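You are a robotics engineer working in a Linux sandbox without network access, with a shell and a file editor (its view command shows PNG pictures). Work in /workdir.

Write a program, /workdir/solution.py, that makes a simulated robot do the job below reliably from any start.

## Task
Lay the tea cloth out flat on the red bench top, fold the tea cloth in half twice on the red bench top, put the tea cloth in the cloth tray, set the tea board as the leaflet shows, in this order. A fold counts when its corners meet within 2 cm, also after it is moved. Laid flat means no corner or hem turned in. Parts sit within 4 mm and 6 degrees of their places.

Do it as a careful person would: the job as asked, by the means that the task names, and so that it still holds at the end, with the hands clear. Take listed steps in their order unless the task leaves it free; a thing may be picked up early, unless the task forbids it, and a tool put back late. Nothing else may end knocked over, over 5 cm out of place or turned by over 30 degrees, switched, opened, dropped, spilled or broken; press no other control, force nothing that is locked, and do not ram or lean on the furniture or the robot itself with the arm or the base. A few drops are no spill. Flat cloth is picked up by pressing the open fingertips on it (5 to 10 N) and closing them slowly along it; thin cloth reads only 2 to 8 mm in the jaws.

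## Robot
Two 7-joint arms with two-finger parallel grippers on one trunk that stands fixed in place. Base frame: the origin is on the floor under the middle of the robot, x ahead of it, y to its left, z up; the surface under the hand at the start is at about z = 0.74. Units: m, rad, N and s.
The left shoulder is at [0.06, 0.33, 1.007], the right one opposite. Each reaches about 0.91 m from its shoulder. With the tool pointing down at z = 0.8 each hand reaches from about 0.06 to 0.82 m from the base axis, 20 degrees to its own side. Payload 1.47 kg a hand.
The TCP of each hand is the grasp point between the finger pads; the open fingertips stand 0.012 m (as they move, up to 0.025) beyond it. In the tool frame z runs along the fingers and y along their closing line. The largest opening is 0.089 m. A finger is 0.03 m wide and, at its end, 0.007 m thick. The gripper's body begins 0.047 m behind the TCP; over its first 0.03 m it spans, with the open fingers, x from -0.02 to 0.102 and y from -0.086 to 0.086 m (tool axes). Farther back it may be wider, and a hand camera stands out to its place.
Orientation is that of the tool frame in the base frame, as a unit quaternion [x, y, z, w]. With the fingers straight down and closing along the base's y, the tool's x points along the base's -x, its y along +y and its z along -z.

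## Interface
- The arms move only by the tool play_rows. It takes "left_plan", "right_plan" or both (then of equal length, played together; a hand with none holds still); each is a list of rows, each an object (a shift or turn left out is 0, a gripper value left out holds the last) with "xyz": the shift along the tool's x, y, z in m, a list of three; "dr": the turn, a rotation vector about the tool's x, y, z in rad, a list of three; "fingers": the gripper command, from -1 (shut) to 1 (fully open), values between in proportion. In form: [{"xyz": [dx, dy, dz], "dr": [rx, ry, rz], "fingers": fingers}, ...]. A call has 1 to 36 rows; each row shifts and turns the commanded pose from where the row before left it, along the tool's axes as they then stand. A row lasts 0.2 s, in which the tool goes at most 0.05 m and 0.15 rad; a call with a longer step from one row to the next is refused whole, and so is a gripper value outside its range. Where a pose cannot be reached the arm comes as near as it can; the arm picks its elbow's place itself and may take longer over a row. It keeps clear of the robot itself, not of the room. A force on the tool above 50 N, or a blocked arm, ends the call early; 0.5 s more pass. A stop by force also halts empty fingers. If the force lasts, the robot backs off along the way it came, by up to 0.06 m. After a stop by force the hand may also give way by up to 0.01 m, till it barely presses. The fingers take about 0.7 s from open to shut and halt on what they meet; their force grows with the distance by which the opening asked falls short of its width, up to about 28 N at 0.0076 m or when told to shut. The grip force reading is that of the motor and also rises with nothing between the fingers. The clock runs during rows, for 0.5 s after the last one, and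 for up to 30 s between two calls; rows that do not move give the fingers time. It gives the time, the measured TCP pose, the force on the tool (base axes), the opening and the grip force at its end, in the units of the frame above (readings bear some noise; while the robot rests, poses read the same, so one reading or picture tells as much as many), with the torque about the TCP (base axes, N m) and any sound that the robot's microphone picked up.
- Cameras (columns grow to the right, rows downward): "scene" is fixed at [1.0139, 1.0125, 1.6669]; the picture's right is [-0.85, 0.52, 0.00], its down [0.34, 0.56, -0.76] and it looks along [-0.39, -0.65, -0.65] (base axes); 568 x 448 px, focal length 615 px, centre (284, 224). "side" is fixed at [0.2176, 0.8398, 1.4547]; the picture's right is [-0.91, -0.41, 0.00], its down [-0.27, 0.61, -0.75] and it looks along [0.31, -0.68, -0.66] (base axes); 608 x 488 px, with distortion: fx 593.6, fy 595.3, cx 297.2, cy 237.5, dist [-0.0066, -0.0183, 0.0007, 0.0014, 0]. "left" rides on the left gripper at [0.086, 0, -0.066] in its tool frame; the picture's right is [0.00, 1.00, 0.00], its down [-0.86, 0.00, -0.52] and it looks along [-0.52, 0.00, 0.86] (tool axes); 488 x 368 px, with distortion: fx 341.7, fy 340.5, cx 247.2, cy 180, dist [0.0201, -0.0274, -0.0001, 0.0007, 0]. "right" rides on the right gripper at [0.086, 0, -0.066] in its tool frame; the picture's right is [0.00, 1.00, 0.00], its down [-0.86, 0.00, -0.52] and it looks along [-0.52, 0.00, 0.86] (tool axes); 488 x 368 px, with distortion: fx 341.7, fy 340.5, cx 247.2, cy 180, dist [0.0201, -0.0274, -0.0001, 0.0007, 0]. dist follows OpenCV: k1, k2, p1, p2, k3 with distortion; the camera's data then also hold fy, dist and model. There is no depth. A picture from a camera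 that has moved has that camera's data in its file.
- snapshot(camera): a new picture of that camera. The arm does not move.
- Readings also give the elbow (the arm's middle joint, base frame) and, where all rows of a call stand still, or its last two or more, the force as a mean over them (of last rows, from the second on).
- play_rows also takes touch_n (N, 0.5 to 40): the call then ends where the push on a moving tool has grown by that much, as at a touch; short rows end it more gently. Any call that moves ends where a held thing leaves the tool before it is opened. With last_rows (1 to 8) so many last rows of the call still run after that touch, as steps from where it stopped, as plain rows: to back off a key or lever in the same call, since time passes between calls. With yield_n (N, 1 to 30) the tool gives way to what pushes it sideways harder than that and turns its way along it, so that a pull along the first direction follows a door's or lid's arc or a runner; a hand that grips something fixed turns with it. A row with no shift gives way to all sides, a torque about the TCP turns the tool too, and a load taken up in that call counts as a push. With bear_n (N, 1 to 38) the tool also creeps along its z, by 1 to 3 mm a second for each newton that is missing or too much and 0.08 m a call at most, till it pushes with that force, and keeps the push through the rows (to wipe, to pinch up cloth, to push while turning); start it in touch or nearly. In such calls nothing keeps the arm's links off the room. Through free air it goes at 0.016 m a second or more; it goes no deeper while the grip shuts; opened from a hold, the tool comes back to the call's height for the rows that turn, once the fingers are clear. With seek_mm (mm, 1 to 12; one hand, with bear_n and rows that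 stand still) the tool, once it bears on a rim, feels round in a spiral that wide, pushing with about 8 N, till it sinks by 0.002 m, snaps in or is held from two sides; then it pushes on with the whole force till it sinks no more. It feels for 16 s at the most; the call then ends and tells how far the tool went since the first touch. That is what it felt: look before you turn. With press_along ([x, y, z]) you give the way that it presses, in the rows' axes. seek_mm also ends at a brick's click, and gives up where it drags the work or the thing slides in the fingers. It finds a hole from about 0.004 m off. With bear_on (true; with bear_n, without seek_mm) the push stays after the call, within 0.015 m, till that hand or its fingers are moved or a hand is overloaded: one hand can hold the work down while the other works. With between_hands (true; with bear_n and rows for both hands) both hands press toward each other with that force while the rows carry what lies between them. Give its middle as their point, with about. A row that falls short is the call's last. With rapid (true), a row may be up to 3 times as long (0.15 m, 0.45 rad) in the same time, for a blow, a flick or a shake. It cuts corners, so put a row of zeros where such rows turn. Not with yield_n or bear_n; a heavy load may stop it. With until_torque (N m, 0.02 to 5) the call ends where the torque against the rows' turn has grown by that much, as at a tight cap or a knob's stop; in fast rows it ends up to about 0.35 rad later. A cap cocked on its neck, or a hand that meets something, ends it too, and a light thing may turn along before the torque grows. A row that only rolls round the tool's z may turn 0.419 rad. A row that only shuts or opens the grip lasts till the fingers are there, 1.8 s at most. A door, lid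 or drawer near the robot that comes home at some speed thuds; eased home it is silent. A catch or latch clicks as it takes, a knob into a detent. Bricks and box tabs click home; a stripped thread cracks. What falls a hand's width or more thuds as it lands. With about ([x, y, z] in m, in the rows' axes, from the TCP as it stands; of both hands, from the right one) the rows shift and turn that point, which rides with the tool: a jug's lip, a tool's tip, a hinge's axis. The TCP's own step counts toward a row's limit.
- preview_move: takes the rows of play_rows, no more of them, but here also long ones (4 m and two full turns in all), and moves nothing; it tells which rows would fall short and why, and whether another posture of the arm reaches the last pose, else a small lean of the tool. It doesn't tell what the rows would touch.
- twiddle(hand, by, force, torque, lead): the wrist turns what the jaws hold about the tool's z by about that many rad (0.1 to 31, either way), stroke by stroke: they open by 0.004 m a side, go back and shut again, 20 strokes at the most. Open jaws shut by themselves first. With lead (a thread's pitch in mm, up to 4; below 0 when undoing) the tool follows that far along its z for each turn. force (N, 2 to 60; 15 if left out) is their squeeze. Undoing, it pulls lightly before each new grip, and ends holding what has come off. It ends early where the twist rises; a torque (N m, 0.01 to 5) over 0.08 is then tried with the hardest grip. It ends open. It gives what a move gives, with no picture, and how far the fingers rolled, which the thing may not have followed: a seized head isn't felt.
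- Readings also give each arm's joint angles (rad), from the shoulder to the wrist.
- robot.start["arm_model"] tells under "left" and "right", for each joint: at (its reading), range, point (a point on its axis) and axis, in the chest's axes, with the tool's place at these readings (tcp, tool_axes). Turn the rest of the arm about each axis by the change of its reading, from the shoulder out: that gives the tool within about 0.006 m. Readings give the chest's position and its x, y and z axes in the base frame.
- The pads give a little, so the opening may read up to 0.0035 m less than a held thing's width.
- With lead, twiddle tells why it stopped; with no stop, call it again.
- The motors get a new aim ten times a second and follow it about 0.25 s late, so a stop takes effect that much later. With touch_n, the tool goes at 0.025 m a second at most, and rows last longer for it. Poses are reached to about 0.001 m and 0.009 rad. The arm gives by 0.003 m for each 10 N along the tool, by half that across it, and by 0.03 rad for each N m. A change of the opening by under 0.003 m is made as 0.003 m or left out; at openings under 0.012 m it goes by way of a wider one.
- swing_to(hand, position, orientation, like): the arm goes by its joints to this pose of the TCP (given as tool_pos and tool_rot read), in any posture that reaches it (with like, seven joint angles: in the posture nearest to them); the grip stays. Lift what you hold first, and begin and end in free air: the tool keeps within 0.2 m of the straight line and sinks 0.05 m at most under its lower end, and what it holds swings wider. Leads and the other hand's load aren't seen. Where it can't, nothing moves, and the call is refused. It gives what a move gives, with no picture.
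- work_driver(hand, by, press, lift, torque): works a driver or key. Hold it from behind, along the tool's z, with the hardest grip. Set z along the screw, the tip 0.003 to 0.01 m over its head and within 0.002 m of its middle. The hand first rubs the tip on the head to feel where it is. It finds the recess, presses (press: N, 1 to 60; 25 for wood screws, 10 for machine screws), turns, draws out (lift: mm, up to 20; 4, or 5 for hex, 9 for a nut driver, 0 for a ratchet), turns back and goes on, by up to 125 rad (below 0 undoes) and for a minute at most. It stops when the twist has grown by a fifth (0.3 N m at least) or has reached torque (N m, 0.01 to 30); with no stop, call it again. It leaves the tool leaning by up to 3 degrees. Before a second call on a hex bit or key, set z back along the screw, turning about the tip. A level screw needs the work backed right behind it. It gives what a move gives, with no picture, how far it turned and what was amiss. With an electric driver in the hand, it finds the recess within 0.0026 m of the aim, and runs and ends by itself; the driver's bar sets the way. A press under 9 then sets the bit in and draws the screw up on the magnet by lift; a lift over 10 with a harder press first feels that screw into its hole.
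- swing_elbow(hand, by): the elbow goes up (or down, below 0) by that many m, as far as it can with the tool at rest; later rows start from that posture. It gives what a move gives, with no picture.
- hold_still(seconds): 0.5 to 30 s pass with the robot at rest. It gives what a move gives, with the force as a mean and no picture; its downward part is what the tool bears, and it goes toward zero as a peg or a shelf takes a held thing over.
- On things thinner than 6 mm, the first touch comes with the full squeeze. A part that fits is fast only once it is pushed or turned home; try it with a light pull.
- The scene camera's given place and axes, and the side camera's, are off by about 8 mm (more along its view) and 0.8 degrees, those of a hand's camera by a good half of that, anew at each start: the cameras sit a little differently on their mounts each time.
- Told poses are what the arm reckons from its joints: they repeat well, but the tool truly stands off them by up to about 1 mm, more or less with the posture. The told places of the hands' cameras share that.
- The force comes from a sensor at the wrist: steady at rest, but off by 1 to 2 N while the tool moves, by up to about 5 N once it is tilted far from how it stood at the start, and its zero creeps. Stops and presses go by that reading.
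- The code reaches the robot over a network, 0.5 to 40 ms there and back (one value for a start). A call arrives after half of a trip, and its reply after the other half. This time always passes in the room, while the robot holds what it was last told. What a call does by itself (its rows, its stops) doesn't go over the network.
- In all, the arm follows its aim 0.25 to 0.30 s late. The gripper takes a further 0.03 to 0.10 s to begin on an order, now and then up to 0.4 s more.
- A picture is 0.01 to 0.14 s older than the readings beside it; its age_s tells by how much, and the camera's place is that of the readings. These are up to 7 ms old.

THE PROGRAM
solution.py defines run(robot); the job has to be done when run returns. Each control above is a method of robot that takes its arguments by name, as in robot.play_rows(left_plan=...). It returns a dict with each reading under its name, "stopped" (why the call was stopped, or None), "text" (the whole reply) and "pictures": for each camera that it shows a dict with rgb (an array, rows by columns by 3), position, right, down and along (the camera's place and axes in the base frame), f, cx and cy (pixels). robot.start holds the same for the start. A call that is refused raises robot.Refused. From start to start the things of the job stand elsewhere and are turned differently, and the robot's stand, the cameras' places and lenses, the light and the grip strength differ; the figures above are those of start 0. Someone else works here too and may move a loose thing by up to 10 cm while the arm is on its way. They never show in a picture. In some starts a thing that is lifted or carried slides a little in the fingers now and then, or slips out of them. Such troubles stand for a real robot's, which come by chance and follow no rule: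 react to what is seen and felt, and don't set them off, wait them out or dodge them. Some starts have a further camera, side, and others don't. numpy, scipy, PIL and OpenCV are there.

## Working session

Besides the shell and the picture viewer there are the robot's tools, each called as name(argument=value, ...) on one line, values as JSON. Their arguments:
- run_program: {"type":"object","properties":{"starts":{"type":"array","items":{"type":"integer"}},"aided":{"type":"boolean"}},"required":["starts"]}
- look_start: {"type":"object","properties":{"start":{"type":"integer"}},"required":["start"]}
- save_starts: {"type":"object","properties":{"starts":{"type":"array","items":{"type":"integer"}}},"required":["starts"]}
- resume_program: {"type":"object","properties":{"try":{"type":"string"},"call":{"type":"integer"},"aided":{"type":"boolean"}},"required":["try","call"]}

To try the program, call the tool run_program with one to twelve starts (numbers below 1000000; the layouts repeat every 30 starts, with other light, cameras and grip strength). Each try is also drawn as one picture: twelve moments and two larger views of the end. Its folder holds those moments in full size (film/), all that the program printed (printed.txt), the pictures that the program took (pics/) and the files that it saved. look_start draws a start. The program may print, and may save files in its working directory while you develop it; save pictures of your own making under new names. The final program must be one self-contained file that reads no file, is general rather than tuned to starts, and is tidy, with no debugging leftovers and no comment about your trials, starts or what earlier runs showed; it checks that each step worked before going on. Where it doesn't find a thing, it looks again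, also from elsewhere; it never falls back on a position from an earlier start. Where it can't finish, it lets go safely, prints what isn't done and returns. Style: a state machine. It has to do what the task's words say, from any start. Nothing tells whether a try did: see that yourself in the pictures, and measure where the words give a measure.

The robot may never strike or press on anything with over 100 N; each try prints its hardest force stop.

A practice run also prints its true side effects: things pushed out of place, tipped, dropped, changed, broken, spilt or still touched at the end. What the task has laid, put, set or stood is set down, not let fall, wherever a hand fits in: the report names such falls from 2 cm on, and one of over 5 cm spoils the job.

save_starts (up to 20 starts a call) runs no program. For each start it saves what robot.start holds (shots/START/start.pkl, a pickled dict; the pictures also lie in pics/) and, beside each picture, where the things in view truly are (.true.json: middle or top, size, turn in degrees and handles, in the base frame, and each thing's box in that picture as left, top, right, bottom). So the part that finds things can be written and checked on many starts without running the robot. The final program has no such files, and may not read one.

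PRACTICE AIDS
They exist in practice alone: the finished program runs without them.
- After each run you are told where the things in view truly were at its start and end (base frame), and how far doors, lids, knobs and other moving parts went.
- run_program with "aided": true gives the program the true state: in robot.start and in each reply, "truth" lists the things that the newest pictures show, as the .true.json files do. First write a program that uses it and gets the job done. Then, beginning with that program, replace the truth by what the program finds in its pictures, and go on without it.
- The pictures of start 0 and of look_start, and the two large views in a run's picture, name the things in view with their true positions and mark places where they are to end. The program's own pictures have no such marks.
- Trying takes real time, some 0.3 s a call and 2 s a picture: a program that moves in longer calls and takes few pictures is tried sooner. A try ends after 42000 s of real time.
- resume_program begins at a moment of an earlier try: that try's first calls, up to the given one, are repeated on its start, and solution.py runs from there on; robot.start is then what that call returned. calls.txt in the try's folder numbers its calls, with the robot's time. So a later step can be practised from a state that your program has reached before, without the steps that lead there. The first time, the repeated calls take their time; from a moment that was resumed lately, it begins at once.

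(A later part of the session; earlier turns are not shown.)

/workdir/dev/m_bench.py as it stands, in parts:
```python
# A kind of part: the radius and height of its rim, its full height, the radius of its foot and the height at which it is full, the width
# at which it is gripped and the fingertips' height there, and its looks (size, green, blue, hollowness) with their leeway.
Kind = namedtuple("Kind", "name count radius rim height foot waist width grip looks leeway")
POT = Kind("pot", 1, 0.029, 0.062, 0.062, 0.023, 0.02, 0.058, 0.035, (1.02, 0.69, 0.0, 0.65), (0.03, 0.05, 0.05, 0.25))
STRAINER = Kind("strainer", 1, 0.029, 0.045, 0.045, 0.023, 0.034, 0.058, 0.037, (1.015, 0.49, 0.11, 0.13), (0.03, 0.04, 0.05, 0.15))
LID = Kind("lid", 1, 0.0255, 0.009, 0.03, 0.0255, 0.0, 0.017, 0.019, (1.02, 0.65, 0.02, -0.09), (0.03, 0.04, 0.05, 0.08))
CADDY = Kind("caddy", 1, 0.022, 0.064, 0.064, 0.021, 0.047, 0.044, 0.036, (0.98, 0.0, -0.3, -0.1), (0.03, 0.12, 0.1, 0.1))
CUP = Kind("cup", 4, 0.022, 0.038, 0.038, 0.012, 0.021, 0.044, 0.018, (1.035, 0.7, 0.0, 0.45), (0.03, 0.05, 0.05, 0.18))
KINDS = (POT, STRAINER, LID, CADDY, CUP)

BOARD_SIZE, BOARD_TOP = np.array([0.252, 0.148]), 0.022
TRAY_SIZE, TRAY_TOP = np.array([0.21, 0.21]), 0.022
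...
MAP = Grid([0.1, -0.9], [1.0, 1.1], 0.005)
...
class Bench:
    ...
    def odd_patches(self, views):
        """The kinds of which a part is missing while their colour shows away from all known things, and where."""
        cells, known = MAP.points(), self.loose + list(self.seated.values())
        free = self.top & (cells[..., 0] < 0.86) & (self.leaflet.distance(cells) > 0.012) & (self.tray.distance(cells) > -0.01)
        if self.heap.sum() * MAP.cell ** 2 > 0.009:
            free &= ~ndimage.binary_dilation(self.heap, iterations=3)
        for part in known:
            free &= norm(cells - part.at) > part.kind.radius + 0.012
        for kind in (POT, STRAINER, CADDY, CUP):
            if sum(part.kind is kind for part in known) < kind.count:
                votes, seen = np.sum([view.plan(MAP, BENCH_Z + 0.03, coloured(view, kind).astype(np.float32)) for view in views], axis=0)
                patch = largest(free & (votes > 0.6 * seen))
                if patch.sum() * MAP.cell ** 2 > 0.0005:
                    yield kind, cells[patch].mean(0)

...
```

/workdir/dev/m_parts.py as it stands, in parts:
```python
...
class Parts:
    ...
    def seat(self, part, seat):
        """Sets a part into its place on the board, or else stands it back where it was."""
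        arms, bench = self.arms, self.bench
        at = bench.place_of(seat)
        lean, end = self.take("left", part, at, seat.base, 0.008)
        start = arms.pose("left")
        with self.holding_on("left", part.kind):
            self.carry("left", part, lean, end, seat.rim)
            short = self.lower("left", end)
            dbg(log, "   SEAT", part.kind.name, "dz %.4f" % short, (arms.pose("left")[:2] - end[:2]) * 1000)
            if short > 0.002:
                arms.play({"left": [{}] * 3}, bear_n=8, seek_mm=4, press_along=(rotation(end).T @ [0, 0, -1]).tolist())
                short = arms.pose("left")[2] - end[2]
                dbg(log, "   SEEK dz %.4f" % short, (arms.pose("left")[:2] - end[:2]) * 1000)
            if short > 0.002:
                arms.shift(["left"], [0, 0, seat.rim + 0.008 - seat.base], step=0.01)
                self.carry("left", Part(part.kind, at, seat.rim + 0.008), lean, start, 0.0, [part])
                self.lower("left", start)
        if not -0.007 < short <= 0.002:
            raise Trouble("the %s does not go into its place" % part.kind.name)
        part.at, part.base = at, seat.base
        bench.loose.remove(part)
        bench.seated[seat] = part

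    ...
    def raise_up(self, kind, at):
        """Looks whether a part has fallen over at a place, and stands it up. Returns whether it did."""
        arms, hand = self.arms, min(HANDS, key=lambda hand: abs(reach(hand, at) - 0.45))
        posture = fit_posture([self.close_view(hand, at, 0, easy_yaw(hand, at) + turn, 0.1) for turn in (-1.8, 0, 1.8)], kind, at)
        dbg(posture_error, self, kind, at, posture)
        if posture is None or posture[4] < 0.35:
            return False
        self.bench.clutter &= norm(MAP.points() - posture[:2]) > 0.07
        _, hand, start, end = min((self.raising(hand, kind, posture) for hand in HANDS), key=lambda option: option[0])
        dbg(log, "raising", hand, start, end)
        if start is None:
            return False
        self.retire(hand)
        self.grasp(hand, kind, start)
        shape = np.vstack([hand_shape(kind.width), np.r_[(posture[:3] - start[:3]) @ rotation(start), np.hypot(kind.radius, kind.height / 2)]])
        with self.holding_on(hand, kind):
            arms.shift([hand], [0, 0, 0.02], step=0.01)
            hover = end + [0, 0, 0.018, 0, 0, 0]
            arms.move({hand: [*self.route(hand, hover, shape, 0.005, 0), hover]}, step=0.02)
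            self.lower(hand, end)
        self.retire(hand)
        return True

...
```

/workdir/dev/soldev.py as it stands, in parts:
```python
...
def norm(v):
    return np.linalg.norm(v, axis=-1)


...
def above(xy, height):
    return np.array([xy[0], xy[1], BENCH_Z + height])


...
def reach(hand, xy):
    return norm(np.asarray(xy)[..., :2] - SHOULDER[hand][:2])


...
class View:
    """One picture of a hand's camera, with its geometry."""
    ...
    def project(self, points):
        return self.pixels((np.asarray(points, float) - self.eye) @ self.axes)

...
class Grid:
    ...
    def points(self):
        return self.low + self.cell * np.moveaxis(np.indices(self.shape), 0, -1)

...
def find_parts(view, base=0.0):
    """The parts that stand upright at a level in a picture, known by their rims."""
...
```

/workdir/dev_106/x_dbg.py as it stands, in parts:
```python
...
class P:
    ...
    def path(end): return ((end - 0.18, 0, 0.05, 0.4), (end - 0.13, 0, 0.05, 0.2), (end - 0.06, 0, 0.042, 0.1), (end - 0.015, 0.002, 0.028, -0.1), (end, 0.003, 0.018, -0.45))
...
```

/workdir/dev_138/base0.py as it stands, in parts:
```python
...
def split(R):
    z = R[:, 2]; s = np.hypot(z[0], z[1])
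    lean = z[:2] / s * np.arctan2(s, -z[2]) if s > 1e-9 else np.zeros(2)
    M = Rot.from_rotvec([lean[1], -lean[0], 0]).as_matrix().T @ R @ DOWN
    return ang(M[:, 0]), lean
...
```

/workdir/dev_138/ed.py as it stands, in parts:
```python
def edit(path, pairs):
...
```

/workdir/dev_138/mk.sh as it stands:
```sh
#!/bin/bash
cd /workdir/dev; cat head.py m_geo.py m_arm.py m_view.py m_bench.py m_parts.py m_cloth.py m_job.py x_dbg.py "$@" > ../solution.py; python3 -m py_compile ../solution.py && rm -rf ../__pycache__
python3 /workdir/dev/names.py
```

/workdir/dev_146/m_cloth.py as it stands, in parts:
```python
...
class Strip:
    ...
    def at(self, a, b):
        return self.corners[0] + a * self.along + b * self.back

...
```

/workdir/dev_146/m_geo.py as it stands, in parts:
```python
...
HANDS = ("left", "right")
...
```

```bash
cd /workdir/dev; cat > supp.py <<'EOF'
"""support of sightings per survey"""
import sys, json, glob, os
from ld import S, np, cv2
from multiprocessing import Pool
def views_of(run):
    out = []
    for f in sorted(glob.glob('/workdir/runs/%s/pics/*.json' % run), key=lambda f: int(os.path.basename(f).split('_')[0])):
        n, cam = os.path.basename(f)[:-5].split('_')[:2]
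        if int(n) == 0 or cam not in ('left', 'right'): continue
        out.append((int(n), cam, f))
    groups, cur = [], []
    for n, cam, f in out:
        d = json.load(open(f)); high = d['position'][2] > 1.21
        if high and (not cur or n - cur[-1][0] < 6) and (len(cur) < 12 and cam == ('left', 'right')[len(cur) % 2] or 12 <= len(cur) < 14 and cam == 'right'): cur.append((n, cam, f))
        else:
            if len(cur) >= 12: groups.append(cur)
            cur = [(n, cam, f)] if high and cam == 'left' else []
    if len(cur) >= 12: groups.append(cur)
    return groups
def load(f):
    d = json.load(open(f)); d['rgb'] = cv2.imread(f[:-5] + '.png')[..., ::-1].copy(); return S.View(d, S.OPEN)
def one(run):
    txt = ''
    for g in views_of(run):
        V = [load(f) for _, _, f in g]
        P = sorted([p for v in V for p in S.find_parts(v)], key=lambda p: p.doubt); got = []
        for p in P:
            if p.doubt < 7 and p.at[0] < 0.87 and all(S.norm(p.at - o.at) > 0.035 for o in got) and sum(o.kind is p.kind for o in got) < p.kind.count: got.append(p)
        def could(p):
            n = 0
            for v in V:
                px = v.project(S.above(p.at, p.kind.rim) + np.c_[p.kind.radius * S.FAN, np.zeros(32)]).astype(np.float32)
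                n += (cv2.remap(v.clear, px[None], None, cv2.INTER_NEAREST) > 0).mean() > 0.9
            return n
        txt += '%s@%d ' % (run, g[0][0]) + ' '.join('%s %.1f %d/%d' % (p.kind.name[:3], p.doubt, sum(o.kind is p.kind and S.norm(o.at - p.at) < 0.015 for o in P), could(p)) for p in got) + '\n'
    return txt
if __name__ == '__main__':
    runs = [os.path.basename(r) for a in sys.argv[1:] for r in sorted(glob.glob('/workdir/runs/%s*' % a))]
    with Pool(4) as p: print(''.join(p.map(one, runs)))
EOF
nproc; time python3 supp.py 149 146
```

```text
2
clock 20:08:06
149_start660@6 cup 0.6 5/6 lid 0.7 3/3 str 1.2 4/4 cup 1.2 2/3 cad 1.3 4/3 cup 1.6 3/3 cup 1.6 3/3 pot 2.6 2/2
149_start660@103 cup 0.7 3/3 cup 0.8 5/5 str 1.0 4/4 cup 1.3 3/4 lid 1.3 3/3 pot 2.6 2/2 cup 2.7 1/1
149_start660@148 str 0.9 2/2 cup 1.0 4/4 cup 1.1 2/2 cup 1.1 1/2 cup 1.2 3/3 lid 1.6 2/2 pot 2.6 2/2 cad 6.3 1/5
149_start661@6 str 0.5 4/4 pot 0.6 3/3 cup 1.0 5/5 lid 1.0 4/3 cup 1.2 3/3 cup 1.8 3/3 cup 2.2 3/3 cad 2.3 4/5
149_start661@95 str 0.6 5/5 lid 0.8 3/3 cup 0.8 3/2 pot 0.9 2/1 cup 1.5 5/5 cup 1.9 3/3 cad 1.9 5/5
149_start661@132 lid 0.7 3/3 cup 1.0 3/3 str 1.2 4/3 cup 1.2 3/3 pot 1.5 3/3 cad 1.7 4/3 cup 2.1 4/3
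149_start662@6 cup 0.8 4/3 str 0.9 4/3 cad 1.1 3/3 cup 1.2 3/3 pot 1.3 3/2 cup 1.5 1/1 lid 1.8 2/1 cup 3.7 2/1
149_start662@96 cup 0.8 3/3 cup 1.0 1/1 pot 1.3 1/1 str 1.3 4/4 lid 1.4 1/1 cup 2.3 1/1 cup 3.7 1/1
149_start662@135 pot 0.7 3/2 cup 0.9 3/3 str 1.2 3/3 cup 1.3 1/1 cup 1.3 3/3 lid 1.5 3/2 cup 3.3 1/1
149_start663@6 cup 0.5 4/4 lid 1.0 2/3 cup 1.0 3/3 cup 1.3 5/5 cad 1.4 4/4 str 1.6 3/3 pot 1.7 3/3 cup 2.9 3/2
149_start663@99 lid 0.5 2/3 str 1.0 5/5 cup 1.1 5/5 cad 1.5 4/3 cup 1.5 4/3 pot 2.2 2/3 cup 2.5 2/2
149_start663@136 lid 0.7 2/3 cup 0.8 5/5 pot 0.8 3/3 cup 1.1 3/3 str 1.2 2/2 cad 1.6 4/4 cup 1.7 4/4
149_start664@6 lid 0.5 4/4 cup 0.8 3/4 cup 0.9 3/2 pot 1.0 3/3 cup 1.3 4/3 cup 1.4 1/1 cad 1.8 1/1 str 2.4 4/4
149_start664@93 lid 0.5 4/4 cup 0.7 2/2 cad 1.6 1/1 cup 1.7 1/1 pot 1.7 3/3 cup 1.9 3/3 cup 2.0 3/2 str 2.2 3/2
149_start664@205 cup 0.6 2/2 str 1.1 2/2 cad 1.1 1/1 cup 3.3 2/2 cup 3.9 1/1
149_start664@240 lid 0.6 4/3 cup 0.8 3/4 cup 1.0 3/2 cup 1.1 5/3 cup 1.5 1/1 cad 1.7 1/1 str 2.5 4/4
149_start665@6 cup 0.7 4/4 cad 0.8 5/5 str 1.0 4/3 cup 1.1 5/5 pot 1.3 3/4 cup 1.3 3/3 cup 1.5 3/3 lid 2.9 4/4
149_start665@96 cup 0.6 4/4 cup 1.1 3/3 pot 1.2 4/3 cad 1.3 3/2 cup 1.8 4/3 cup 2.3 3/2 lid 2.6 4/4
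149_start665@134 cup 0.9 3/3 cad 1.0 3/3 cup 1.1 3/3 cup 1.1 4/4 cup 1.4 5/5 pot 1.6 5/5 lid 2.5 4/4
149_start666@6 lid 0.5 7/7 cup 0.8 3/3 cup 0.9 6/4 cup 1.0 5/5 cup 1.2 3/3 str 1.2 5/4 pot 1.5 4/3 cad 1.6 4/4
149_start666@119 lid 0.9 3/3 cup 0.9 4/4 str 1.0 5/4 cup 1.0 4/4 pot 1.1 5/3 cup 1.2 3/3 cup 1.4 3/3
149_start666@155 str 0.8 5/3 cup 0.9 4/4 cup 1.1 5/5 lid 1.1 5/5 cup 1.1 4/4 cup 1.2 4/4 pot 2.0 5/4
149_start667@6 cup 0.9 4/4 lid 0.9 5/5 cup 1.0 4/4 str 1.0 4/4 pot 1.1 4/4 cad 1.3 5/4 cup 1.5 3/3 cup 1.5 3/3
149_start667@97 cad 0.8 4/3 str 0.8 3/2 lid 1.3 5/5 cup 1.3 4/5 cup 1.5 5/5 cup 1.6 5/5 pot 2.3 3/2 cup 2.8 2/2
149_start668@6 cup 0.8 3/3 lid 0.8 6/3 cup 0.9 4/4 cup 1.4 4/3 cad 1.7 3/3 str 1.9 5/3 pot 1.9 3/3 cup 3.1 1/1
149_start668@90 cup 0.7 2/2 cup 0.8 4/4 cup 0.8 3/3 lid 0.9 3/3 cad 1.5 1/1 pot 1.7 3/3 cup 1.8 1/1 str 1.8 4/4
149_start668@202 cup 0.7 2/2 cup 0.8 3/3 lid 1.2 3/3 pot 1.7 3/3 str 1.7 1/1 cup 2.2 2/2 cup 3.4 2/2
149_start668@238 cup 0.8 3/3 lid 0.8 6/3 cup 1.1 4/4 cup 1.1 4/3 str 1.8 5/3 pot 2.2 3/3 cup 2.6 1/1
149_start669@6 cup 0.9 3/3 lid 1.0 3/3 cup 1.0 4/4 cup 1.0 4/4 pot 1.3 3/3 cad 1.3 3/2 cup 1.4 3/3 str 1.8 3/2
149_start669@124 cup 1.0 2/2 lid 1.0 3/3 cad 1.4 4/5 pot 1.4 3/3 cup 1.5 1/2 str 1.8 3/3 cup 2.1 2/2
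149_start669@169 cad 1.0 3/2 cup 1.0 2/2 lid 1.1 3/3 str 1.1 3/2 cup 1.9 3/3 pot 2.1 3/3 cup 2.6 3/3
146_start644@6 lid 1.0 3/3 cup 1.0 4/6 cad 1.2 4/4 cup 1.3 3/3 str 1.4 4/4 cup 1.6 3/3 cup 1.7 3/3 pot 1.8 3/3
146_start644@413 str 1.3 3/3 lid 1.4 3/2 cad 1.5 3/3 cup 1.6 2/2 cup 1.8 2/2 cup 2.1 4/4 pot 2.2 2/2 cup 2.7 4/4
146_start645@6 cup 0.7 3/3 lid 0.7 3/3 cup 1.0 5/5 cad 1.4 2/2 cup 1.7 3/3 pot 1.7 1/1 cup 2.0 1/1 str 2.5 1/1
146_start645@917 lid 0.7 3/3 cad 1.1 1/1 cup 1.3 2/2 cup 1.6 1/1 str 2.3 1/1 pot 2.4 1/1 cup 2.6 1/1 cup 3.2 1/1
146_start646@6 cup 0.7 3/3 cup 0.8 4/4 lid 0.9 3/3 str 1.1 5/5 cup 1.1 3/4 cup 1.2 5/5 cad 1.3 3/3 pot 2.0 4/4
146_start646@406 cup 0.6 3/4 cup 0.8 3/3 lid 0.9 5/5 cup 1.1 3/3 cad 1.3 2/2 cup 1.9 3/3 str 2.1 2/2 pot 2.1 2/2
146_start647@6 cup 0.7 3/3 cup 0.8 3/3 lid 1.0 3/3 cad 1.1 3/3 cup 1.2 5/5 pot 1.3 4/3 str 1.4 4/4 cup 2.1 3/3
146_start647@490 cad 1.0 3/3 cup 1.1 4/4 lid 1.1 2/2 str 1.5 4/4 cup 1.8 3/3 cup 1.9 3/3 pot 2.4 2/2 cup 2.6 4/4
146_start647@761 cup 1.1 2/2 lid 2.7 2/6 cup 3.8 1/1 cad 4.6 1/5
146_start648@6 cup 1.0 4/4 lid 1.0 5/5 cup 1.0 3/3 cup 1.1 3/3 cup 1.4 4/3 cad 1.5 3/3 str 1.7 3/3 pot 1.8 2/2
146_start648@657 cup 1.1 3/3 cup 1.1 4/4 cup 1.3 3/3 str 1.3 3/3 lid 1.5 4/3 cup 1.6 2/2 cad 2.3 3/3 pot 2.5 3/3
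146_start648@1181 cup 1.0 4/4 cad 1.3 3/3 lid 1.9 2/2 pot 3.0 1/1 cup 3.5 2/2
146_start648@1215 cup 1.0 3/3 cup 1.0 4/4 cup 1.1 3/3 lid 1.2 5/4 cup 1.3 4/4 str 1.3 3/3 cad 2.0 3/3 pot 2.2 2/2
146_start649@6 lid 0.7 4/4 cup 1.1 5/4 cup 1.2 4/4 cup 1.2 3/3 cad 1.2 2/3 cup 1.3 4/4 str 1.4 4/3 pot 4.2 4/4
146_start649@85 lid 0.7 3/3 cup 0.9 4/4 cup 1.2 3/3 cup 1.3 4/5 str 1.3 3/3 cup 1.4 4/5 pot 1.6 3/3 cad 1.8 3/2
146_start649@507 cad 0.7 2/2 cup 0.7 3/3 cup 1.1 2/2 cup 1.2 3/4 str 1.2 3/3 lid 1.3 3/3 pot 1.5 3/3 cup 1.5 3/3
146_start650@6 lid 0.9 4/3 pot 0.9 3/2 str 1.0 5/5 cad 1.1 4/3 cup 1.5 4/4 cup 1.5 4/4 cup 2.0 4/4 cup 2.9 3/3
146_start650@425 cup 0.9 2/2 cad 1.0 2/2 pot 1.2 3/3 str 1.4 3/3 lid 1.9 2/2 cup 2.5 2/2 cup 2.8 2/2 cup 3.5 2/2
146_start650@1119 cad 0.6 2/2 str 1.5 2/2 cup 1.6 2/2 pot 1.6 3/3 lid 2.9 2/2 cup 4.2 2/2 cup 4.9 1/1 cup 5.2 1/1
146_start650@1270 cup 0.7 2/4 cad 0.8 2/1 cup 1.1 2/2 lid 1.4 3/3 cup 1.5 3/3 cup 1.7 2/2
146_start651@6 cup 0.6 5/5 lid 0.8 4/4 pot 1.0 2/2 cup 1.1 5/5 str 1.2 3/3 cup 1.4 3/3 cad 1.7 2/2 cup 3.6 1/1
146_start651@545 cup 0.6 3/3 cup 0.6 2/2 lid 0.9 4/4 str 1.2 1/1 pot 1.2 3/3 cad 1.4 4/4 cup 2.3 1/1 cup 3.2 3/1
146_start651@611 lid 0.8 4/4 cup 1.1 2/2 cad 1.3 2/2 str 1.5 2/2 cup 1.6 3/2 cup 1.9 2/2 pot 1.9 3/3 cup 2.6 2/2
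146_start651@681 cup 0.4 2/2 cup 0.8 3/2 lid 1.0 4/4 str 1.1 3/3 cad 1.3 4/4 cup 1.6 3/3 cup 3.3 1/1
146_start651@784 cup 0.6 3/3 cup 0.6 2/2 lid 1.0 5/4 cad 1.2 4/4 cup 3.1 1/1 cup 3.9 1/1
146_start651@893 cad 1.0 5/3 cup 1.1 2/2 cup 1.6 3/2 cup 1.7 2/2 cup 2.3 2/2 lid 3.2 1/3
146_start652@6 str 0.7 4/3 cup 0.9 5/5 pot 1.2 3/3 lid 1.3 3/3 cad 1.3 2/2 cup 1.6 4/4 cup 1.6 2/2 cup 2.3 3/3
146_start652@408 lid 0.6 3/3 cup 0.7 4/4 cup 0.7 3/3 cad 1.0 2/2 str 1.5 3/3 cup 1.6 2/2 cup 1.7 2/2 pot 1.7 1/1
146_start653@6 cup 0.8 4/4 str 1.2 4/4 cup 1.3 3/3 lid 1.5 3/3 cad 1.7 3/3 pot 2.4 3/3 cup 3.1 3/3 cup 3.2 4/3
146_start653@362 cup 1.2 4/4 lid 1.2 3/3 str 1.5 2/2 cup 2.1 4/4 cad 2.1 2/2 pot 2.4 3/2 cup 3.1 1/1 cup 4.3 1/1
146_start654@6 cup 0.6 3/3 str 0.8 5/3 cup 1.0 3/3 lid 1.1 4/4 cup 1.1 3/3 cad 1.2 2/2 pot 1.6 3/3 cup 2.1 3/3
146_start654@426 cup 0.7 3/3 lid 0.7 3/3 str 0.8 4/4 cad 0.8 2/2 cup 1.4 2/2 pot 1.8 2/2 cup 2.1 3/3 cup 2.3 1/1
146_start654@652 cup 0.6 2/2 cup 2.3 4/3 cup 3.2 2/2 cup 3.3 2/2 lid 3.4 1/3 cad 6.8 1/1
146_start654@686 cup 0.9 3/3 cup 1.6 3/3 cup 1.7 3/3 cup 2.0 2/3 lid 3.6 2/3
146_start654@733 cup 0.5 3/3 cup 1.3 2/3 cup 2.0 3/3 lid 2.5 1/3 cup 3.1 1/1 str 5.4 1/4 cad 6.2 1/2
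146_start654@773 cup 0.8 2/2 cup 2.0 2/3 lid 2.5 1/4 cup 2.7 4/3 cup 2.9 2/2
146_start654@820 cup 1.1 3/3 cup 1.4 3/3 cup 1.5 3/3 cup 1.9 2/2 lid 3.7 2/3
146_start654@859 cup 0.6 3/3 cup 1.6 2/2 cup 2.1 3/3 cup 2.4 1/1 lid 3.4 1/3 cad 6.8 1/3
146_start654@906 cup 0.8 2/2 cup 2.4 4/3 lid 2.9 1/4 cup 3.2 2/2 cup 3.4 2/2
146_start654@940 cup 0.9 3/3 cup 1.3 3/3 cup 1.6 3/3 cup 2.0 4/2 lid 4.1 2/3
146_start654@987 cup 0.8 3/3 cup 1.5 2/2 cup 2.1 3/3 cup 2.5 1/1 lid 2.8 1/3
146_start654@1026 cup 0.6 2/2 cup 1.9 3/3 lid 2.3 1/4 cup 2.5 4/3 cup 3.3 2/2
146_start654@1073 cup 0.9 3/3 cup 1.6 3/3 cup 1.6 3/3 cup 2.0 3/2 lid 3.6 2/3 cad 6.4 1/3
146_start654@1113 cup 0.7 3/3 cup 1.6 2/2 cup 2.0 3/3 lid 2.4 1/3 cup 2.7 1/1
146_start654@1159 cup 0.7 2/2 cup 2.8 3/3 lid 3.2 1/4 cup 3.3 2/2 cup 3.7 2/2 cad 5.5 1/5
146_start654@1193 cup 0.9 3/3 cup 1.5 3/3 cup 1.6 3/3 cup 1.9 3/2 lid 3.7 2/3
146_start654@1240 cup 0.5 3/3 cup 1.3 2/3 cup 2.2 3/3 cup 2.5 1/1 lid 2.8 1/3 cad 6.8 1/2
146_start654@1279 cup 0.8 2/2 cup 1.5 3/3 cup 2.3 3/3 lid 2.9 1/4 cup 3.2 2/2
146_start654@1326 cup 1.2 3/3 cup 1.4 3/3 cup 1.7 3/3 cup 1.9 2/2 lid 3.7 2/3
146_start654@1365 cup 0.4 3/3 cup 1.7 2/2 cup 2.1 3/3 lid 2.3 1/3 cup 2.7 1/1 cad 6.7 1/2
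146_start654@1412 cup 0.7 2/2 cup 2.4 4/3 lid 2.8 1/4 cup 3.1 2/2 cup 3.5 2/2
146_start654@1445 cup 0.8 3/3 cup 1.5 3/3 cup 1.6 3/3 cup 1.9 3/2 lid 3.6 2/3
146_start654@1492 cup 0.7 3/3 cup 1.3 2/2 cup 2.0 3/3 cup 2.5 1/1 lid 2.8 1/3
146_start654@1531 cup 0.8 2/2 cup 1.7 2/3 cup 2.7 4/3 lid 2.7 1/3 cup 3.3 2/2
146_start654@1578 cup 0.9 3/3 cup 1.6 3/3 cup 1.9 3/3 cup 1.9 2/3 lid 3.4 2/3
146_start654@1617 cup 0.5 3/3 cup 1.3 2/2 cup 1.9 3/3 cup 2.4 1/1 lid 2.5 1/3
146_start654@1664 cup 0.8 2/2 cup 2.3 4/3 cup 2.6 2/2 lid 2.8 1/4 cup 4.2 2/2
146_start654@1697 cup 0.8 3/3 cup 1.5 3/3 cup 1.6 3/3 cup 1.9 3/2 lid 3.7 2/3
146_start654@1743 cup 0.7 3/3 cup 1.3 2/2 cup 2.1 3/3 cup 2.5 1/1 lid 3.0 1/3 cad 5.5 1/2
146_start654@1802 cup 0.8 2/2 lid 2.5 1/4 cup 2.6 4/3 cup 3.8 2/2 cup 3.9 2/2 cad 5.8 1/5
146_start654@1835 cup 0.9 3/3 cup 1.3 3/3 cup 1.6 3/3 cup 2.0 3/2 lid 3.8 2/3
146_start654@1882 cup 0.7 3/3 cup 1.9 2/2 cup 2.1 3/3 cup 2.4 1/1 lid 2.6 1/3 cad 6.4 1/2
146_start654@1921 cup 0.8 2/2 cup 1.7 3/3 lid 2.2 1/4 cup 2.5 3/3 cup 3.0 2/2
146_start654@1967 cup 1.0 3/3 cup 1.5 3/3 cup 1.9 2/2 cup 2.0 3/3 lid 3.6 1/3
146_start654@2007 cup 0.5 4/3 cup 1.4 2/2 cup 2.1 3/3 cup 2.5 1/1 lid 2.8 1/3
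146_start654@2053 cup 0.8 2/2 cup 2.3 3/3 lid 2.7 1/4 cup 2.7 2/2 cup 3.7 2/2 cad 5.3 2/5
146_start654@2106 cup 1.0 3/3 cup 1.6 3/3 cup 1.7 3/3 cup 1.9 2/2 lid 3.3 2/3
146_start654@2145 cup 0.6 3/3 cup 1.9 2/3 cup 2.1 3/3 cup 2.4 1/1 lid 2.6 1/3 cad 6.1 1/3
146_start655@6 cup 1.1 4/4 cup 1.2 5/5 lid 1.2 4/3 pot 1.2 3/3 str 1.3 4/3 cup 1.3 4/4 cad 1.5 6/3 cup 2.4 4/4
146_start655@394 cad 1.0 5/4 cup 1.0 4/3 lid 1.1 5/4 cup 1.4 2/2 str 1.6 3/3 pot 1.8 3/2 cup 2.3 3/2 cup 2.5 3/2

real	6m57.843s
user	9m57.386s
sys	0m6.417s
```

```bash
cd /workdir/dev; cat > /tmp/ed1.py <<'EOF'
from ed import edit
edit('m_bench.py', [
('''# A kind of part: the radius and height of its rim, its full height, the radius of its foot and the height at which it is full, the width
# at which it is gripped and the fingertips' height there, and its looks (size, green, blue, hollowness) with their leeway.
''', '''# A kind of part: the radius and height of its rim, its full height, the radius of its foot and the height
# at which it has its full girth, the width at which it is gripped and the fingertips' height there, and its
# looks (size, green, blue, hollowness) with their leeway.
'''),
('''        cells, known = MAP.points(), self.loose + list(self.seated.values())
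''', '''        cells, known = MAP.points(), [part for part in self.loose if part.doubt < DOUBTFUL] + list(self.seated.values())
'''),
('''KINDS = (POT, STRAINER, LID, CADDY, CUP)
''', '''KINDS = (POT, STRAINER, LID, CADDY, CUP)
DOUBTFUL = 5  # a sighting with more doubt may be of a part that lies on its side
'''),
])
edit('m_parts.py', [
('''        self.bench.clutter &= norm(MAP.points() - posture[:2]) > 0.07
''', '''        bench.clutter &= norm(MAP.points() - posture[:2]) > 0.07
        bench.loose = [part for part in bench.loose if part.doubt < DOUBTFUL or norm(part.at - posture[:2]) > 0.07]
'''),
('''        arms, hand = self.arms, min(HANDS, key=lambda hand: abs(reach(hand, at) - 0.45))
''', '''        arms, bench = self.arms, self.bench
        hand = min(HANDS, key=lambda hand: abs(reach(hand, at) - 0.45))
'''),
])
EOF
PYTHONPATH=$PYTHONPATH:. python3 /tmp/ed1.py; ./mk.sh e58.py; sed -n 1,330p m_cloth.py
```

```text
CLOTH_SIDE = 0.295
CHECK = 0.0297
FIRST_STRIPES = np.array([0.003, 0.025])  # how far from a hem the first stripe of the check may lie
SHUT_TIP = tip_length(0.003)
PLEAT, SMALL_PLEAT = 0.055, 0.044
HEM_INSET = 0.014
BLUNT = 0.0105
TOW_RANGE = 0.085
SIDE_OPENING = 0.06
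FLAP_IN_JAWS = np.array([0.73, 0.56, -0.0163])  # how far the hem lands beyond the jaws, by the cloth that is missing outside them and that shows in them
FLAP_TRACK = (  # in the second fold: how far the hand still has to go, its shift to the first fold, its height and its lean
    (0.18, 0, 0.05, 0.4), (0.13, 0, 0.05, 0.2), (0.06, 0, 0.042, 0.1), (0.015, 0.0015, 0.028, -0.1), (0, 0.0025, 0.018, -0.45))


def tips_at(hand, xy, height, yaw, lean=(0, 0)):
    """The pose with the shut fingertips at a height over a place of the bench."""
    return pose_at(hand, above(xy, height), yaw, lean, beyond=SHUT_TIP)


def splay(hand, way):
    """The lean about a line along which both hands work that keeps each arm on its own side."""
    return -0.25 * SIDE[hand] * way[0] * across(way)


def level_lean(hand, xy, yaw, lean):
    """A lean together with what a far place needs, made about the closing line so that both fingertips stay level."""
    outward = tips_at(hand, xy, 0, yaw, lean)[4:] - lean
    return heading(yaw) * np.clip(heading(yaw) @ lean + outward @ outward / (outward @ heading(yaw) + 1e-9), -0.6, 0.6)


def outline_of(mask, grid):
    """The edge of a region, anticlockwise, as points 2 mm apart."""
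    found = cv2.findContours(mask.astype(np.uint8), cv2.RETR_EXTERNAL, cv2.CHAIN_APPROX_NONE)[0]
    edge = max(found, key=len)[:, 0, ::-1].astype(float)
    edge = grid.low + grid.cell * ndimage.gaussian_filter1d(edge, 1.5, axis=0, mode="wrap")
    edge = np.vstack([edge, edge[:1]])
    run = np.r_[0, np.cumsum(norm(np.diff(edge, axis=0)))]
    even = np.arange(0, run[-1], 0.002)
    edge = np.c_[np.interp(even, run, edge[:, 0]), np.interp(even, run, edge[:, 1])]
    return edge if cv2.contourArea(edge.astype(np.float32), True) > 0 else edge[::-1]


def fit_line(points):
    way = np.linalg.svd(points - points.mean(0), full_matrices=False)[2][0]
    return points.mean(0), way * np.sign(way @ (points[-1] - points[0]) + 1e-12)


def crossing(first, second):
    (p, e), (q, f) = first, second
    return p + e * np.linalg.solve(np.c_[e, -f], q - p)[0]


Hem = namedtuple("Hem", "way length")
Corner = namedtuple("Corner", "at hems skew index")
Lay = namedtuple("Lay", "grips pleat trail bearing")  # the pinches at a hem, which way along x the cloth is to trail, and which of its sides
Tuck = namedtuple("Tuck", "at outward depth")  # the middle of an edge that is turned under, the way that it faces, and how far it goes under


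def bend_of(edge, span):
    """How far an outline turns at each point, over so many points to either side."""
    return np.angle(((np.roll(edge, -span, 0) - edge) @ [1, 1j]) / ((edge - np.roll(edge, span, 0)) @ [1, 1j]))


def peaks_of(bend, least):
    return np.flatnonzero((bend == ndimage.maximum_filter1d(bend, 15, mode="wrap")) & (bend > least))


def corners_of(edge):
    """The corners of an outline, with the straight edges that leave them."""
    corners = []
    for i in peaks_of(bend_of(edge, 9), 0.84):
        lines, hems = [], []
        for way in (1, -1):
            points = edge[(i + way * np.arange(160)) % len(edge)]
            count = 10
            while count < 159:
                sag = (points[3:count + 1] - points[3]) @ across(unit(points[count + 1] - points[3]))
                if abs(sag).max() > 0.003 + 0.00005 * count:
                    break
                count += 1
            lines.append(fit_line(points[3:min(count, 36)]))
            hems.append(Hem(lines[-1][1], count * 0.002))
        angle = np.arccos(np.clip(hems[0].way @ hems[1].way, -1, 1))
        if 0.5 < angle < 2.3:
            tip = crossing(*lines)
            corners.append(Corner(tip if norm(tip - edge[i]) < 0.008 else edge[i], hems, abs(angle - PI / 2), i))
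    return corners


def quad_of(edge):
    """The four corners that the straight sides of a roughly rectangular outline make."""
    box = cv2.boxPoints(cv2.minAreaRect((edge * 1000).astype(np.float32))) / 1000
    lines = []
    for p, q in zip(box, np.roll(box, -1, 0)):
        along, off = (edge - p) @ unit(q - p) / norm(q - p), abs((edge - p) @ across(unit(q - p)))
        points = edge[(along > 0.1) & (along < 0.9) & (off < 0.03)]
        lines.append(fit_line(points if len(points) >= 10 else np.array([p, q])))
    return np.array([crossing(lines[i - 1], lines[i]) for i in range(4)])


def cloth_cells(view, grid, level):
    """The cells that show cloth at a level. Above that of the bench it lies in the tray, whose wood is nearer to its tint."""
    image, shown = view.plan(grid, BENCH_Z + level, view.tints())
    mask = shown & (image[..., 0] > (0.345 if level > 0.01 else 0.3)) & (image[..., 1] > -0.17) & (image[..., 2] > -0.9)
    return ndimage.binary_opening(ndimage.binary_closing(mask, iterations=2))


def inward_of(edge, span):
    """The way into a region at each point of its outline."""
    ways = np.roll(edge, -span, 0) - np.roll(edge, span, 0)
    return ways[:, ::-1] * [-1, 1] / norm(ways)[:, None]


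def beat_along(edge, light, grid):
    """For each point of an outline, how well the check repeats along it: well at a hem, badly at a fold on the bias."""
    rows = grid.sample(light, edge[:, None] + np.arange(0.004, 0.021, 0.004)[:, None] * inward_of(edge, 5)[:, None])
    rows -= ndimage.gaussian_filter1d(rows, 7, axis=0, mode="wrap")
    wave = rows.mean(1) * np.exp(2j * PI * 0.002 * np.arange(len(edge)) / CHECK)
    real, imaginary, power = ndimage.gaussian_filter1d([wave.real, wave.imag, (rows ** 2).mean(1)], 10, mode="wrap")
    return 2 * (real ** 2 + imaginary ** 2) / (power + 1e-9)


def stripes_from(edge, light, grid):
    """For each point of an outline, the strength and phase of the stripes that run beside it, as a complex number."""
    depths = np.arange(0.003, 0.003 + CHECK, 0.001)
    rows = grid.sample(light, edge[:, None] + depths[:, None] * inward_of(edge, 9)[:, None])
    rows = rows.mean(1, keepdims=True) - rows
    return (rows * np.exp(2j * PI * depths / CHECK)).mean(1) / (rows.std(1) + 1e-9)


def weave_of(points, light):
    """The bearing of the check's stripes, within a quarter turn."""
    bearings = np.radians(np.arange(180))
    waves = np.exp(2j * PI / CHECK * points @ [np.cos(bearings), np.sin(bearings)])
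    return bearings[abs((light - light.mean()) @ waves).reshape(2, -1).sum(0).argmax()]


class Sight:
    """The cloth as it lies in a picture."""

    def __init__(self, view, grid, allowed, level):
        image, shown = view.plan(grid, BENCH_Z + level)
        mask = largest(ndimage.binary_fill_holes(cloth_cells(view, grid, level) & allowed))
        self.area = mask.sum() * grid.cell ** 2
        if self.area < 0.004:
            raise Trouble("the cloth is not in view")
        self.edge = outline_of(mask, grid)
        light = np.log(image[..., 0] + np.float32(10))
        self.beat, self.stripes = beat_along(self.edge, light, grid), stripes_from(self.edge, light, grid)
        self.centre = grid.points()[mask].mean(0)
        self.weave = weave_of(grid.points()[mask][::3], light[mask][::3])
        depth = ndimage.distance_transform_edt(mask)
        self.core = grid.points()[depth > 0.8 * depth.max()]
        self.inner = grid.points()[depth > min(0.028 / grid.cell, 0.8 * depth.max())]
        room = ndimage.distance_transform_edt(shown & allowed) * grid.cell
        self.corners = [c for c in corners_of(self.edge) if grid.sample(room, c.at) > 0.004]
        self.quad = quad_of(self.edge)
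        self.sides = norm(self.quad - np.roll(self.quad, 1, 0))
        self.middles = (self.quad + np.roll(self.quad, 1, 0)) / 2
        self.tips, self.cuts = map(np.array, zip(*[self.corner_near(i) for i in range(4)]))

    def corner_near(self, i):
        """Where the hems at a corner of the quad meet, and how far short of that the cloth ends."""
        corner = self.quad[i]
        out = unit(unit(corner - self.quad[i - 1]) + unit(corner - self.quad[i - 3]))
        at = np.argmax(self.edge @ out)
        lines = [fit_line(self.edge[(at + way * np.arange(14, 34)) % len(self.edge)]) for way in (1, -1)]
        if abs(lines[0][1] @ lines[1][1]) > 0.6:
            return corner, max((corner - self.edge[at]) @ out, 0.02)
        tip = crossing(*lines)
        return tip, max((tip - self.edge[at]) @ out, (corner - self.edge[at]) @ out - 0.003)

    def dent(self):
        """How far the outline falls back from the quad, away from its corners."""
        inward = np.array([(self.edge - p) @ across(unit(q - p)) for p, q in zip(self.quad, np.roll(self.quad, -1, 0))])
        return abs(inward).min(0)[norm(self.edge[:, None] - self.quad).min(1) > 0.02].max()

    def open_share(self):
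        return self.area / CLOTH_SIDE ** 2

    def blunt_towards(self, way):
        """How much more is missing at the corners on the side that a way points to than at the others."""
        return np.sign((self.quad - self.centre) @ way) @ np.clip(self.cuts - 0.007, 0, 0.03)

    def hem_fit(self, way):
        """How well the stripes fit a hem on the side that a way points to."""
        side = ((self.edge - self.centre) @ way > 0) & (abs((self.edge - self.centre) @ across(way)) < 0.09)
        return (self.stripes[side].mean() * np.exp(-2j * PI * FIRST_STRIPES / CHECK)).real.max()

    def short_towards(self, way):
        """How short the cloth is along a way, weighted by how likely it is turned under on that side."""
        doubt = np.clip(0.7 + 4 * (self.hem_fit(-way) - self.hem_fit(way)), -0.5, 1.3)
        return doubt * np.clip(CLOTH_SIDE - 0.012 - np.ptp(self.edge @ way), 0, 0.03)

    def corner_gap(self, bearing):
        """How far apart the corners of the folded cloth show in its outline, if its first fold faces about this way."""
        ways = self.middles - np.roll(self.middles, 2, 0)
        way = unit(ways[np.argmax(ways @ heading(bearing))])
        tips = [self.edge[np.argmax(self.edge @ (left * across(way) - back * way))] for left, back in ((1, 0.3), (0.3, 1))]
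        return norm(tips[0] - tips[1])

    def is_flat(self):
        return self.open_share() > 0.97 and self.sides.min() > 0.285 and self.cuts.max() < BLUNT and self.dent() < 0.008

    def is_stack(self):
        return 0.12 < self.sides.min() and self.sides.max() < 0.175 and self.dent() < 0.02

    def is_folded(self, bearing):
        neat = self.sides.max() < 0.158 and np.ptp(self.sides) < 0.025 and self.dent() < 0.01
        return self.is_stack() and neat and self.corner_gap(bearing) < 0.0205

    def stretches(self):
        """Stretches of the outline that may be hems, as their likelihood and indices, the likeliest first."""
        edge, count = self.edge, len(self.edge)
        bend = bend_of(edge, 12).clip(0, 1.5)
        total = np.r_[0, np.cumsum(np.tile(self.beat - 0.22, 3))] * 0.002
        first, steps = np.mgrid[:count, 60:152]
        last = (first + steps) % count
        scores = total[first + steps] - total[first] + norm(edge[last] - edge[first]) - 0.002 * steps + 0.02 * (bend[first] + bend[last])
        while scores.max() > 0.06:
            best = np.unravel_index(scores.argmax(), scores.shape)
            yield scores[best], (first[best] + np.arange(steps[best] + 1)) % count
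            scores[abs((first + steps / 2 - first[best] - steps[best] / 2 + count / 2) % count - count / 2) < 70] = 0

    def span_and_sag(self, path):
        """How far apart the ends of a stretch are, and how far its points lie inward of the line between them."""
        points = self.edge[path] - self.edge[path[0]]
        return norm(points[-1]), points @ across(unit(points[-1]))

    def tucks(self, tried):
        """The edges at which the cloth is narrower than it should be, the worst first, and those last that face ways already tried."""
        hull = cv2.approxPolyDP(cv2.convexHull((1000 * self.edge).astype(np.float32)), 3.5, True)[:, 0] / 1000
        options = []
        for start, end in zip(hull, np.roll(hull, -1, 0)):
            outward = across(unit(end - start)) * np.sign(across(end - start) @ (start - self.centre))
            depth = CLOTH_SIDE * abs(turned(outward, -self.weave)).sum() - np.ptp(self.edge @ outward)
            if depth > 0.008 and norm(end - start) > 0.014:
                doubt = np.clip(1 + 3 * (self.hem_fit(-outward) - self.hem_fit(outward)), 0.5, 1.5) if norm(end - start) > 0.15 else 1
                repeats = sum(outward @ way > 0.85 for way in tried)
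                options.append((min(depth, norm(end - start) / 2) * doubt / (1 + 3 * repeats), Tuck((start + end) / 2, outward, depth)))
        dbg(log, "tucks", [(round(1000 * w), round(angle_of(t.outward), 1), round(1000 * t.depth)) for w, t in options])
        return [tuck for _, tuck in sorted(options, key=lambda option: -option[0])]

    def whole_hems(self):
        """The hems that lie nearly straight, anticlockwise: each end's place and the way along the hem from there."""
        hems = []
        for score, path in self.stretches():
            span, sag = self.span_and_sag(path)
            if score > 0.085 and span > 0.235 and abs(sag).max() < 0.033:
                lines = [(self.edge[own[0]], *fit_line(self.edge[own[5:38]])) for own in (path, path[::-1])]
                hems.append([(middle + way * (way @ (end - middle)), way) for end, middle, way in lines])
        return hems

    def straight_sides(self):
        """The same for the sides of the quad, as far as the outline keeps to them."""
        hems = []
        for start, end in zip(self.quad, np.roll(self.quad, -1, 0)):
            way = unit(end - start) * np.sign(across(end - start) @ (self.centre - start))
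            runs = (self.edge[abs((self.edge - start) @ across(way)) < 0.009] - start) @ way
            if len(runs) and np.ptp(runs) > 0.21:
                ends = [self.edge[np.argmin(norm(self.edge - start - run * way))] for run in (runs.min() + 0.02, runs.max() - 0.02)]
                hems.append([(ends[0] - 0.02 * way, way), (ends[1] + 0.02 * way, -way)])
        return hems

    def slack_hems(self):
        """Pairs of spots on the cloth that a slack hem may join, the likelier ones first. One spot is at the sharper end,
        the other well short of the rounder end, where the cloth may be rolled under."""
        count, bend, options = len(self.edge), bend_of(self.edge, 9), []
        spots = self.edge + 0.018 * inward_of(self.edge, 9)
        for first, last in permutations(peaks_of(bend, 0.75), 2):
            path = (first + np.arange((last - first) % count + 1)) % count
            span, sag = self.span_and_sag(path)
            if 70 < len(path) < 165 and span > 0.11:
                detour = 0.002 * len(path) - span + sag.min()
                score = 0.002 * self.beat[path].sum() - 3 * detour + 0.08 * bend[path].min() + 0.04 * (bend[first] + bend[last])
                options.append((score, spots[path[[0, -28] if bend[first] > bend[last] else [-1, 27]]]))
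        return [pair for _, pair in sorted(options, key=lambda option: -option[0])]


def lay_track(length, drag):
    """How far a hand still has to go, and its height, as it lays down what hangs from it."""
    arc = [(1.0, 1.0, 1.0), (0.66, 0.79, 0.5), (0.24, 0.39, 0.3), (0.06, 0.16, 0.2)]
    return ([(length + drag + 0.025, length + 0.025)]
            + [(length * far + drag * share, length * high) for far, high, share in arc] + [(0, 0.01)])


def scrape_track(far):
    """The same for a cloth whose end is let down over an edge so far away, and then drawn back across it."""
    return [(far - run, high) for run, high in ((-0.025, 0.31), (-0.025, 0.235), (0.07, 0.185), (0.17, 0.09), (0.215, 0.04), (far - 0.01, 0.03), (far, 0.01))]


class Cloth:
    """Looks at the cloth, pinches it and lets it go."""

    def __init__(self, arms, bench):
        self.arms, self.bench = arms, bench
        self.inward, self.missed = {}, False

    def look(self, hand, at, distance=0.5, level=0.002, within=None):
        grid = Grid(at - 0.3, at + 0.3, 0.0015)
        self.arms.move({hand: view_pose(above(at - [0.06 * distance, 0], 0), distance, PI, hand=hand)}, width=OPEN)
        view = self.arms.view(hand)
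        sight = Sight(view, grid, within.distance(grid.points()) < 0.04 if within else self.bench.open_cells(grid), level)
        dbg(show_sight, self, view, sight, grid)
        return sight

    def retire(self, hands):
        self.arms.shift(hands, [0, 0, 0.1])
        self.arms.park(hands)

    def lift_off(self, hands):
        """Takes hands off the cloth, slowly at first, and opens them in case it has caught between the fingers."""
        arms = self.arms
        taut = len(hands) > 1 and (arms.last["stopped"] or min(norm(arms.pull(hand)) for hand in hands) > 14)
        if taut:
            arms.nudge({hand: [0.0004 * arms.pull(hand)] * 2 for hand in hands})
        arms.nudge({hand: [np.array([0, 0, z]) for z in (0.0007,) * 5 + (0.01, 0.015)] for hand in hands})
        arms.grip(hands, 0.06)
        if taut:
            self.unhook()
        self.retire(hands)

    def unhook(self):
        """Points the hands at each other and parts them, so that a cloth that was taut between them slips off the fingertips."""
        arms = self.arms
        dbg(log, "UNHOOK")
        line = unit((arms.tip("left") - arms.tip("right"))[:2])
        arms.move({hand: [tips_at(hand, arms.tip(hand)[:2] + SIDE[hand] * far * line, 0.13, arms.pose(hand)[3], -SIDE[hand] * lean * line * [0.3, 1])
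                          for far, lean in ((0, 0.3), (0.01, 0.9), (0.07, 0.9), (0.07, 0.3))] for hand in HANDS}, step=0.015, rapid=False)
```

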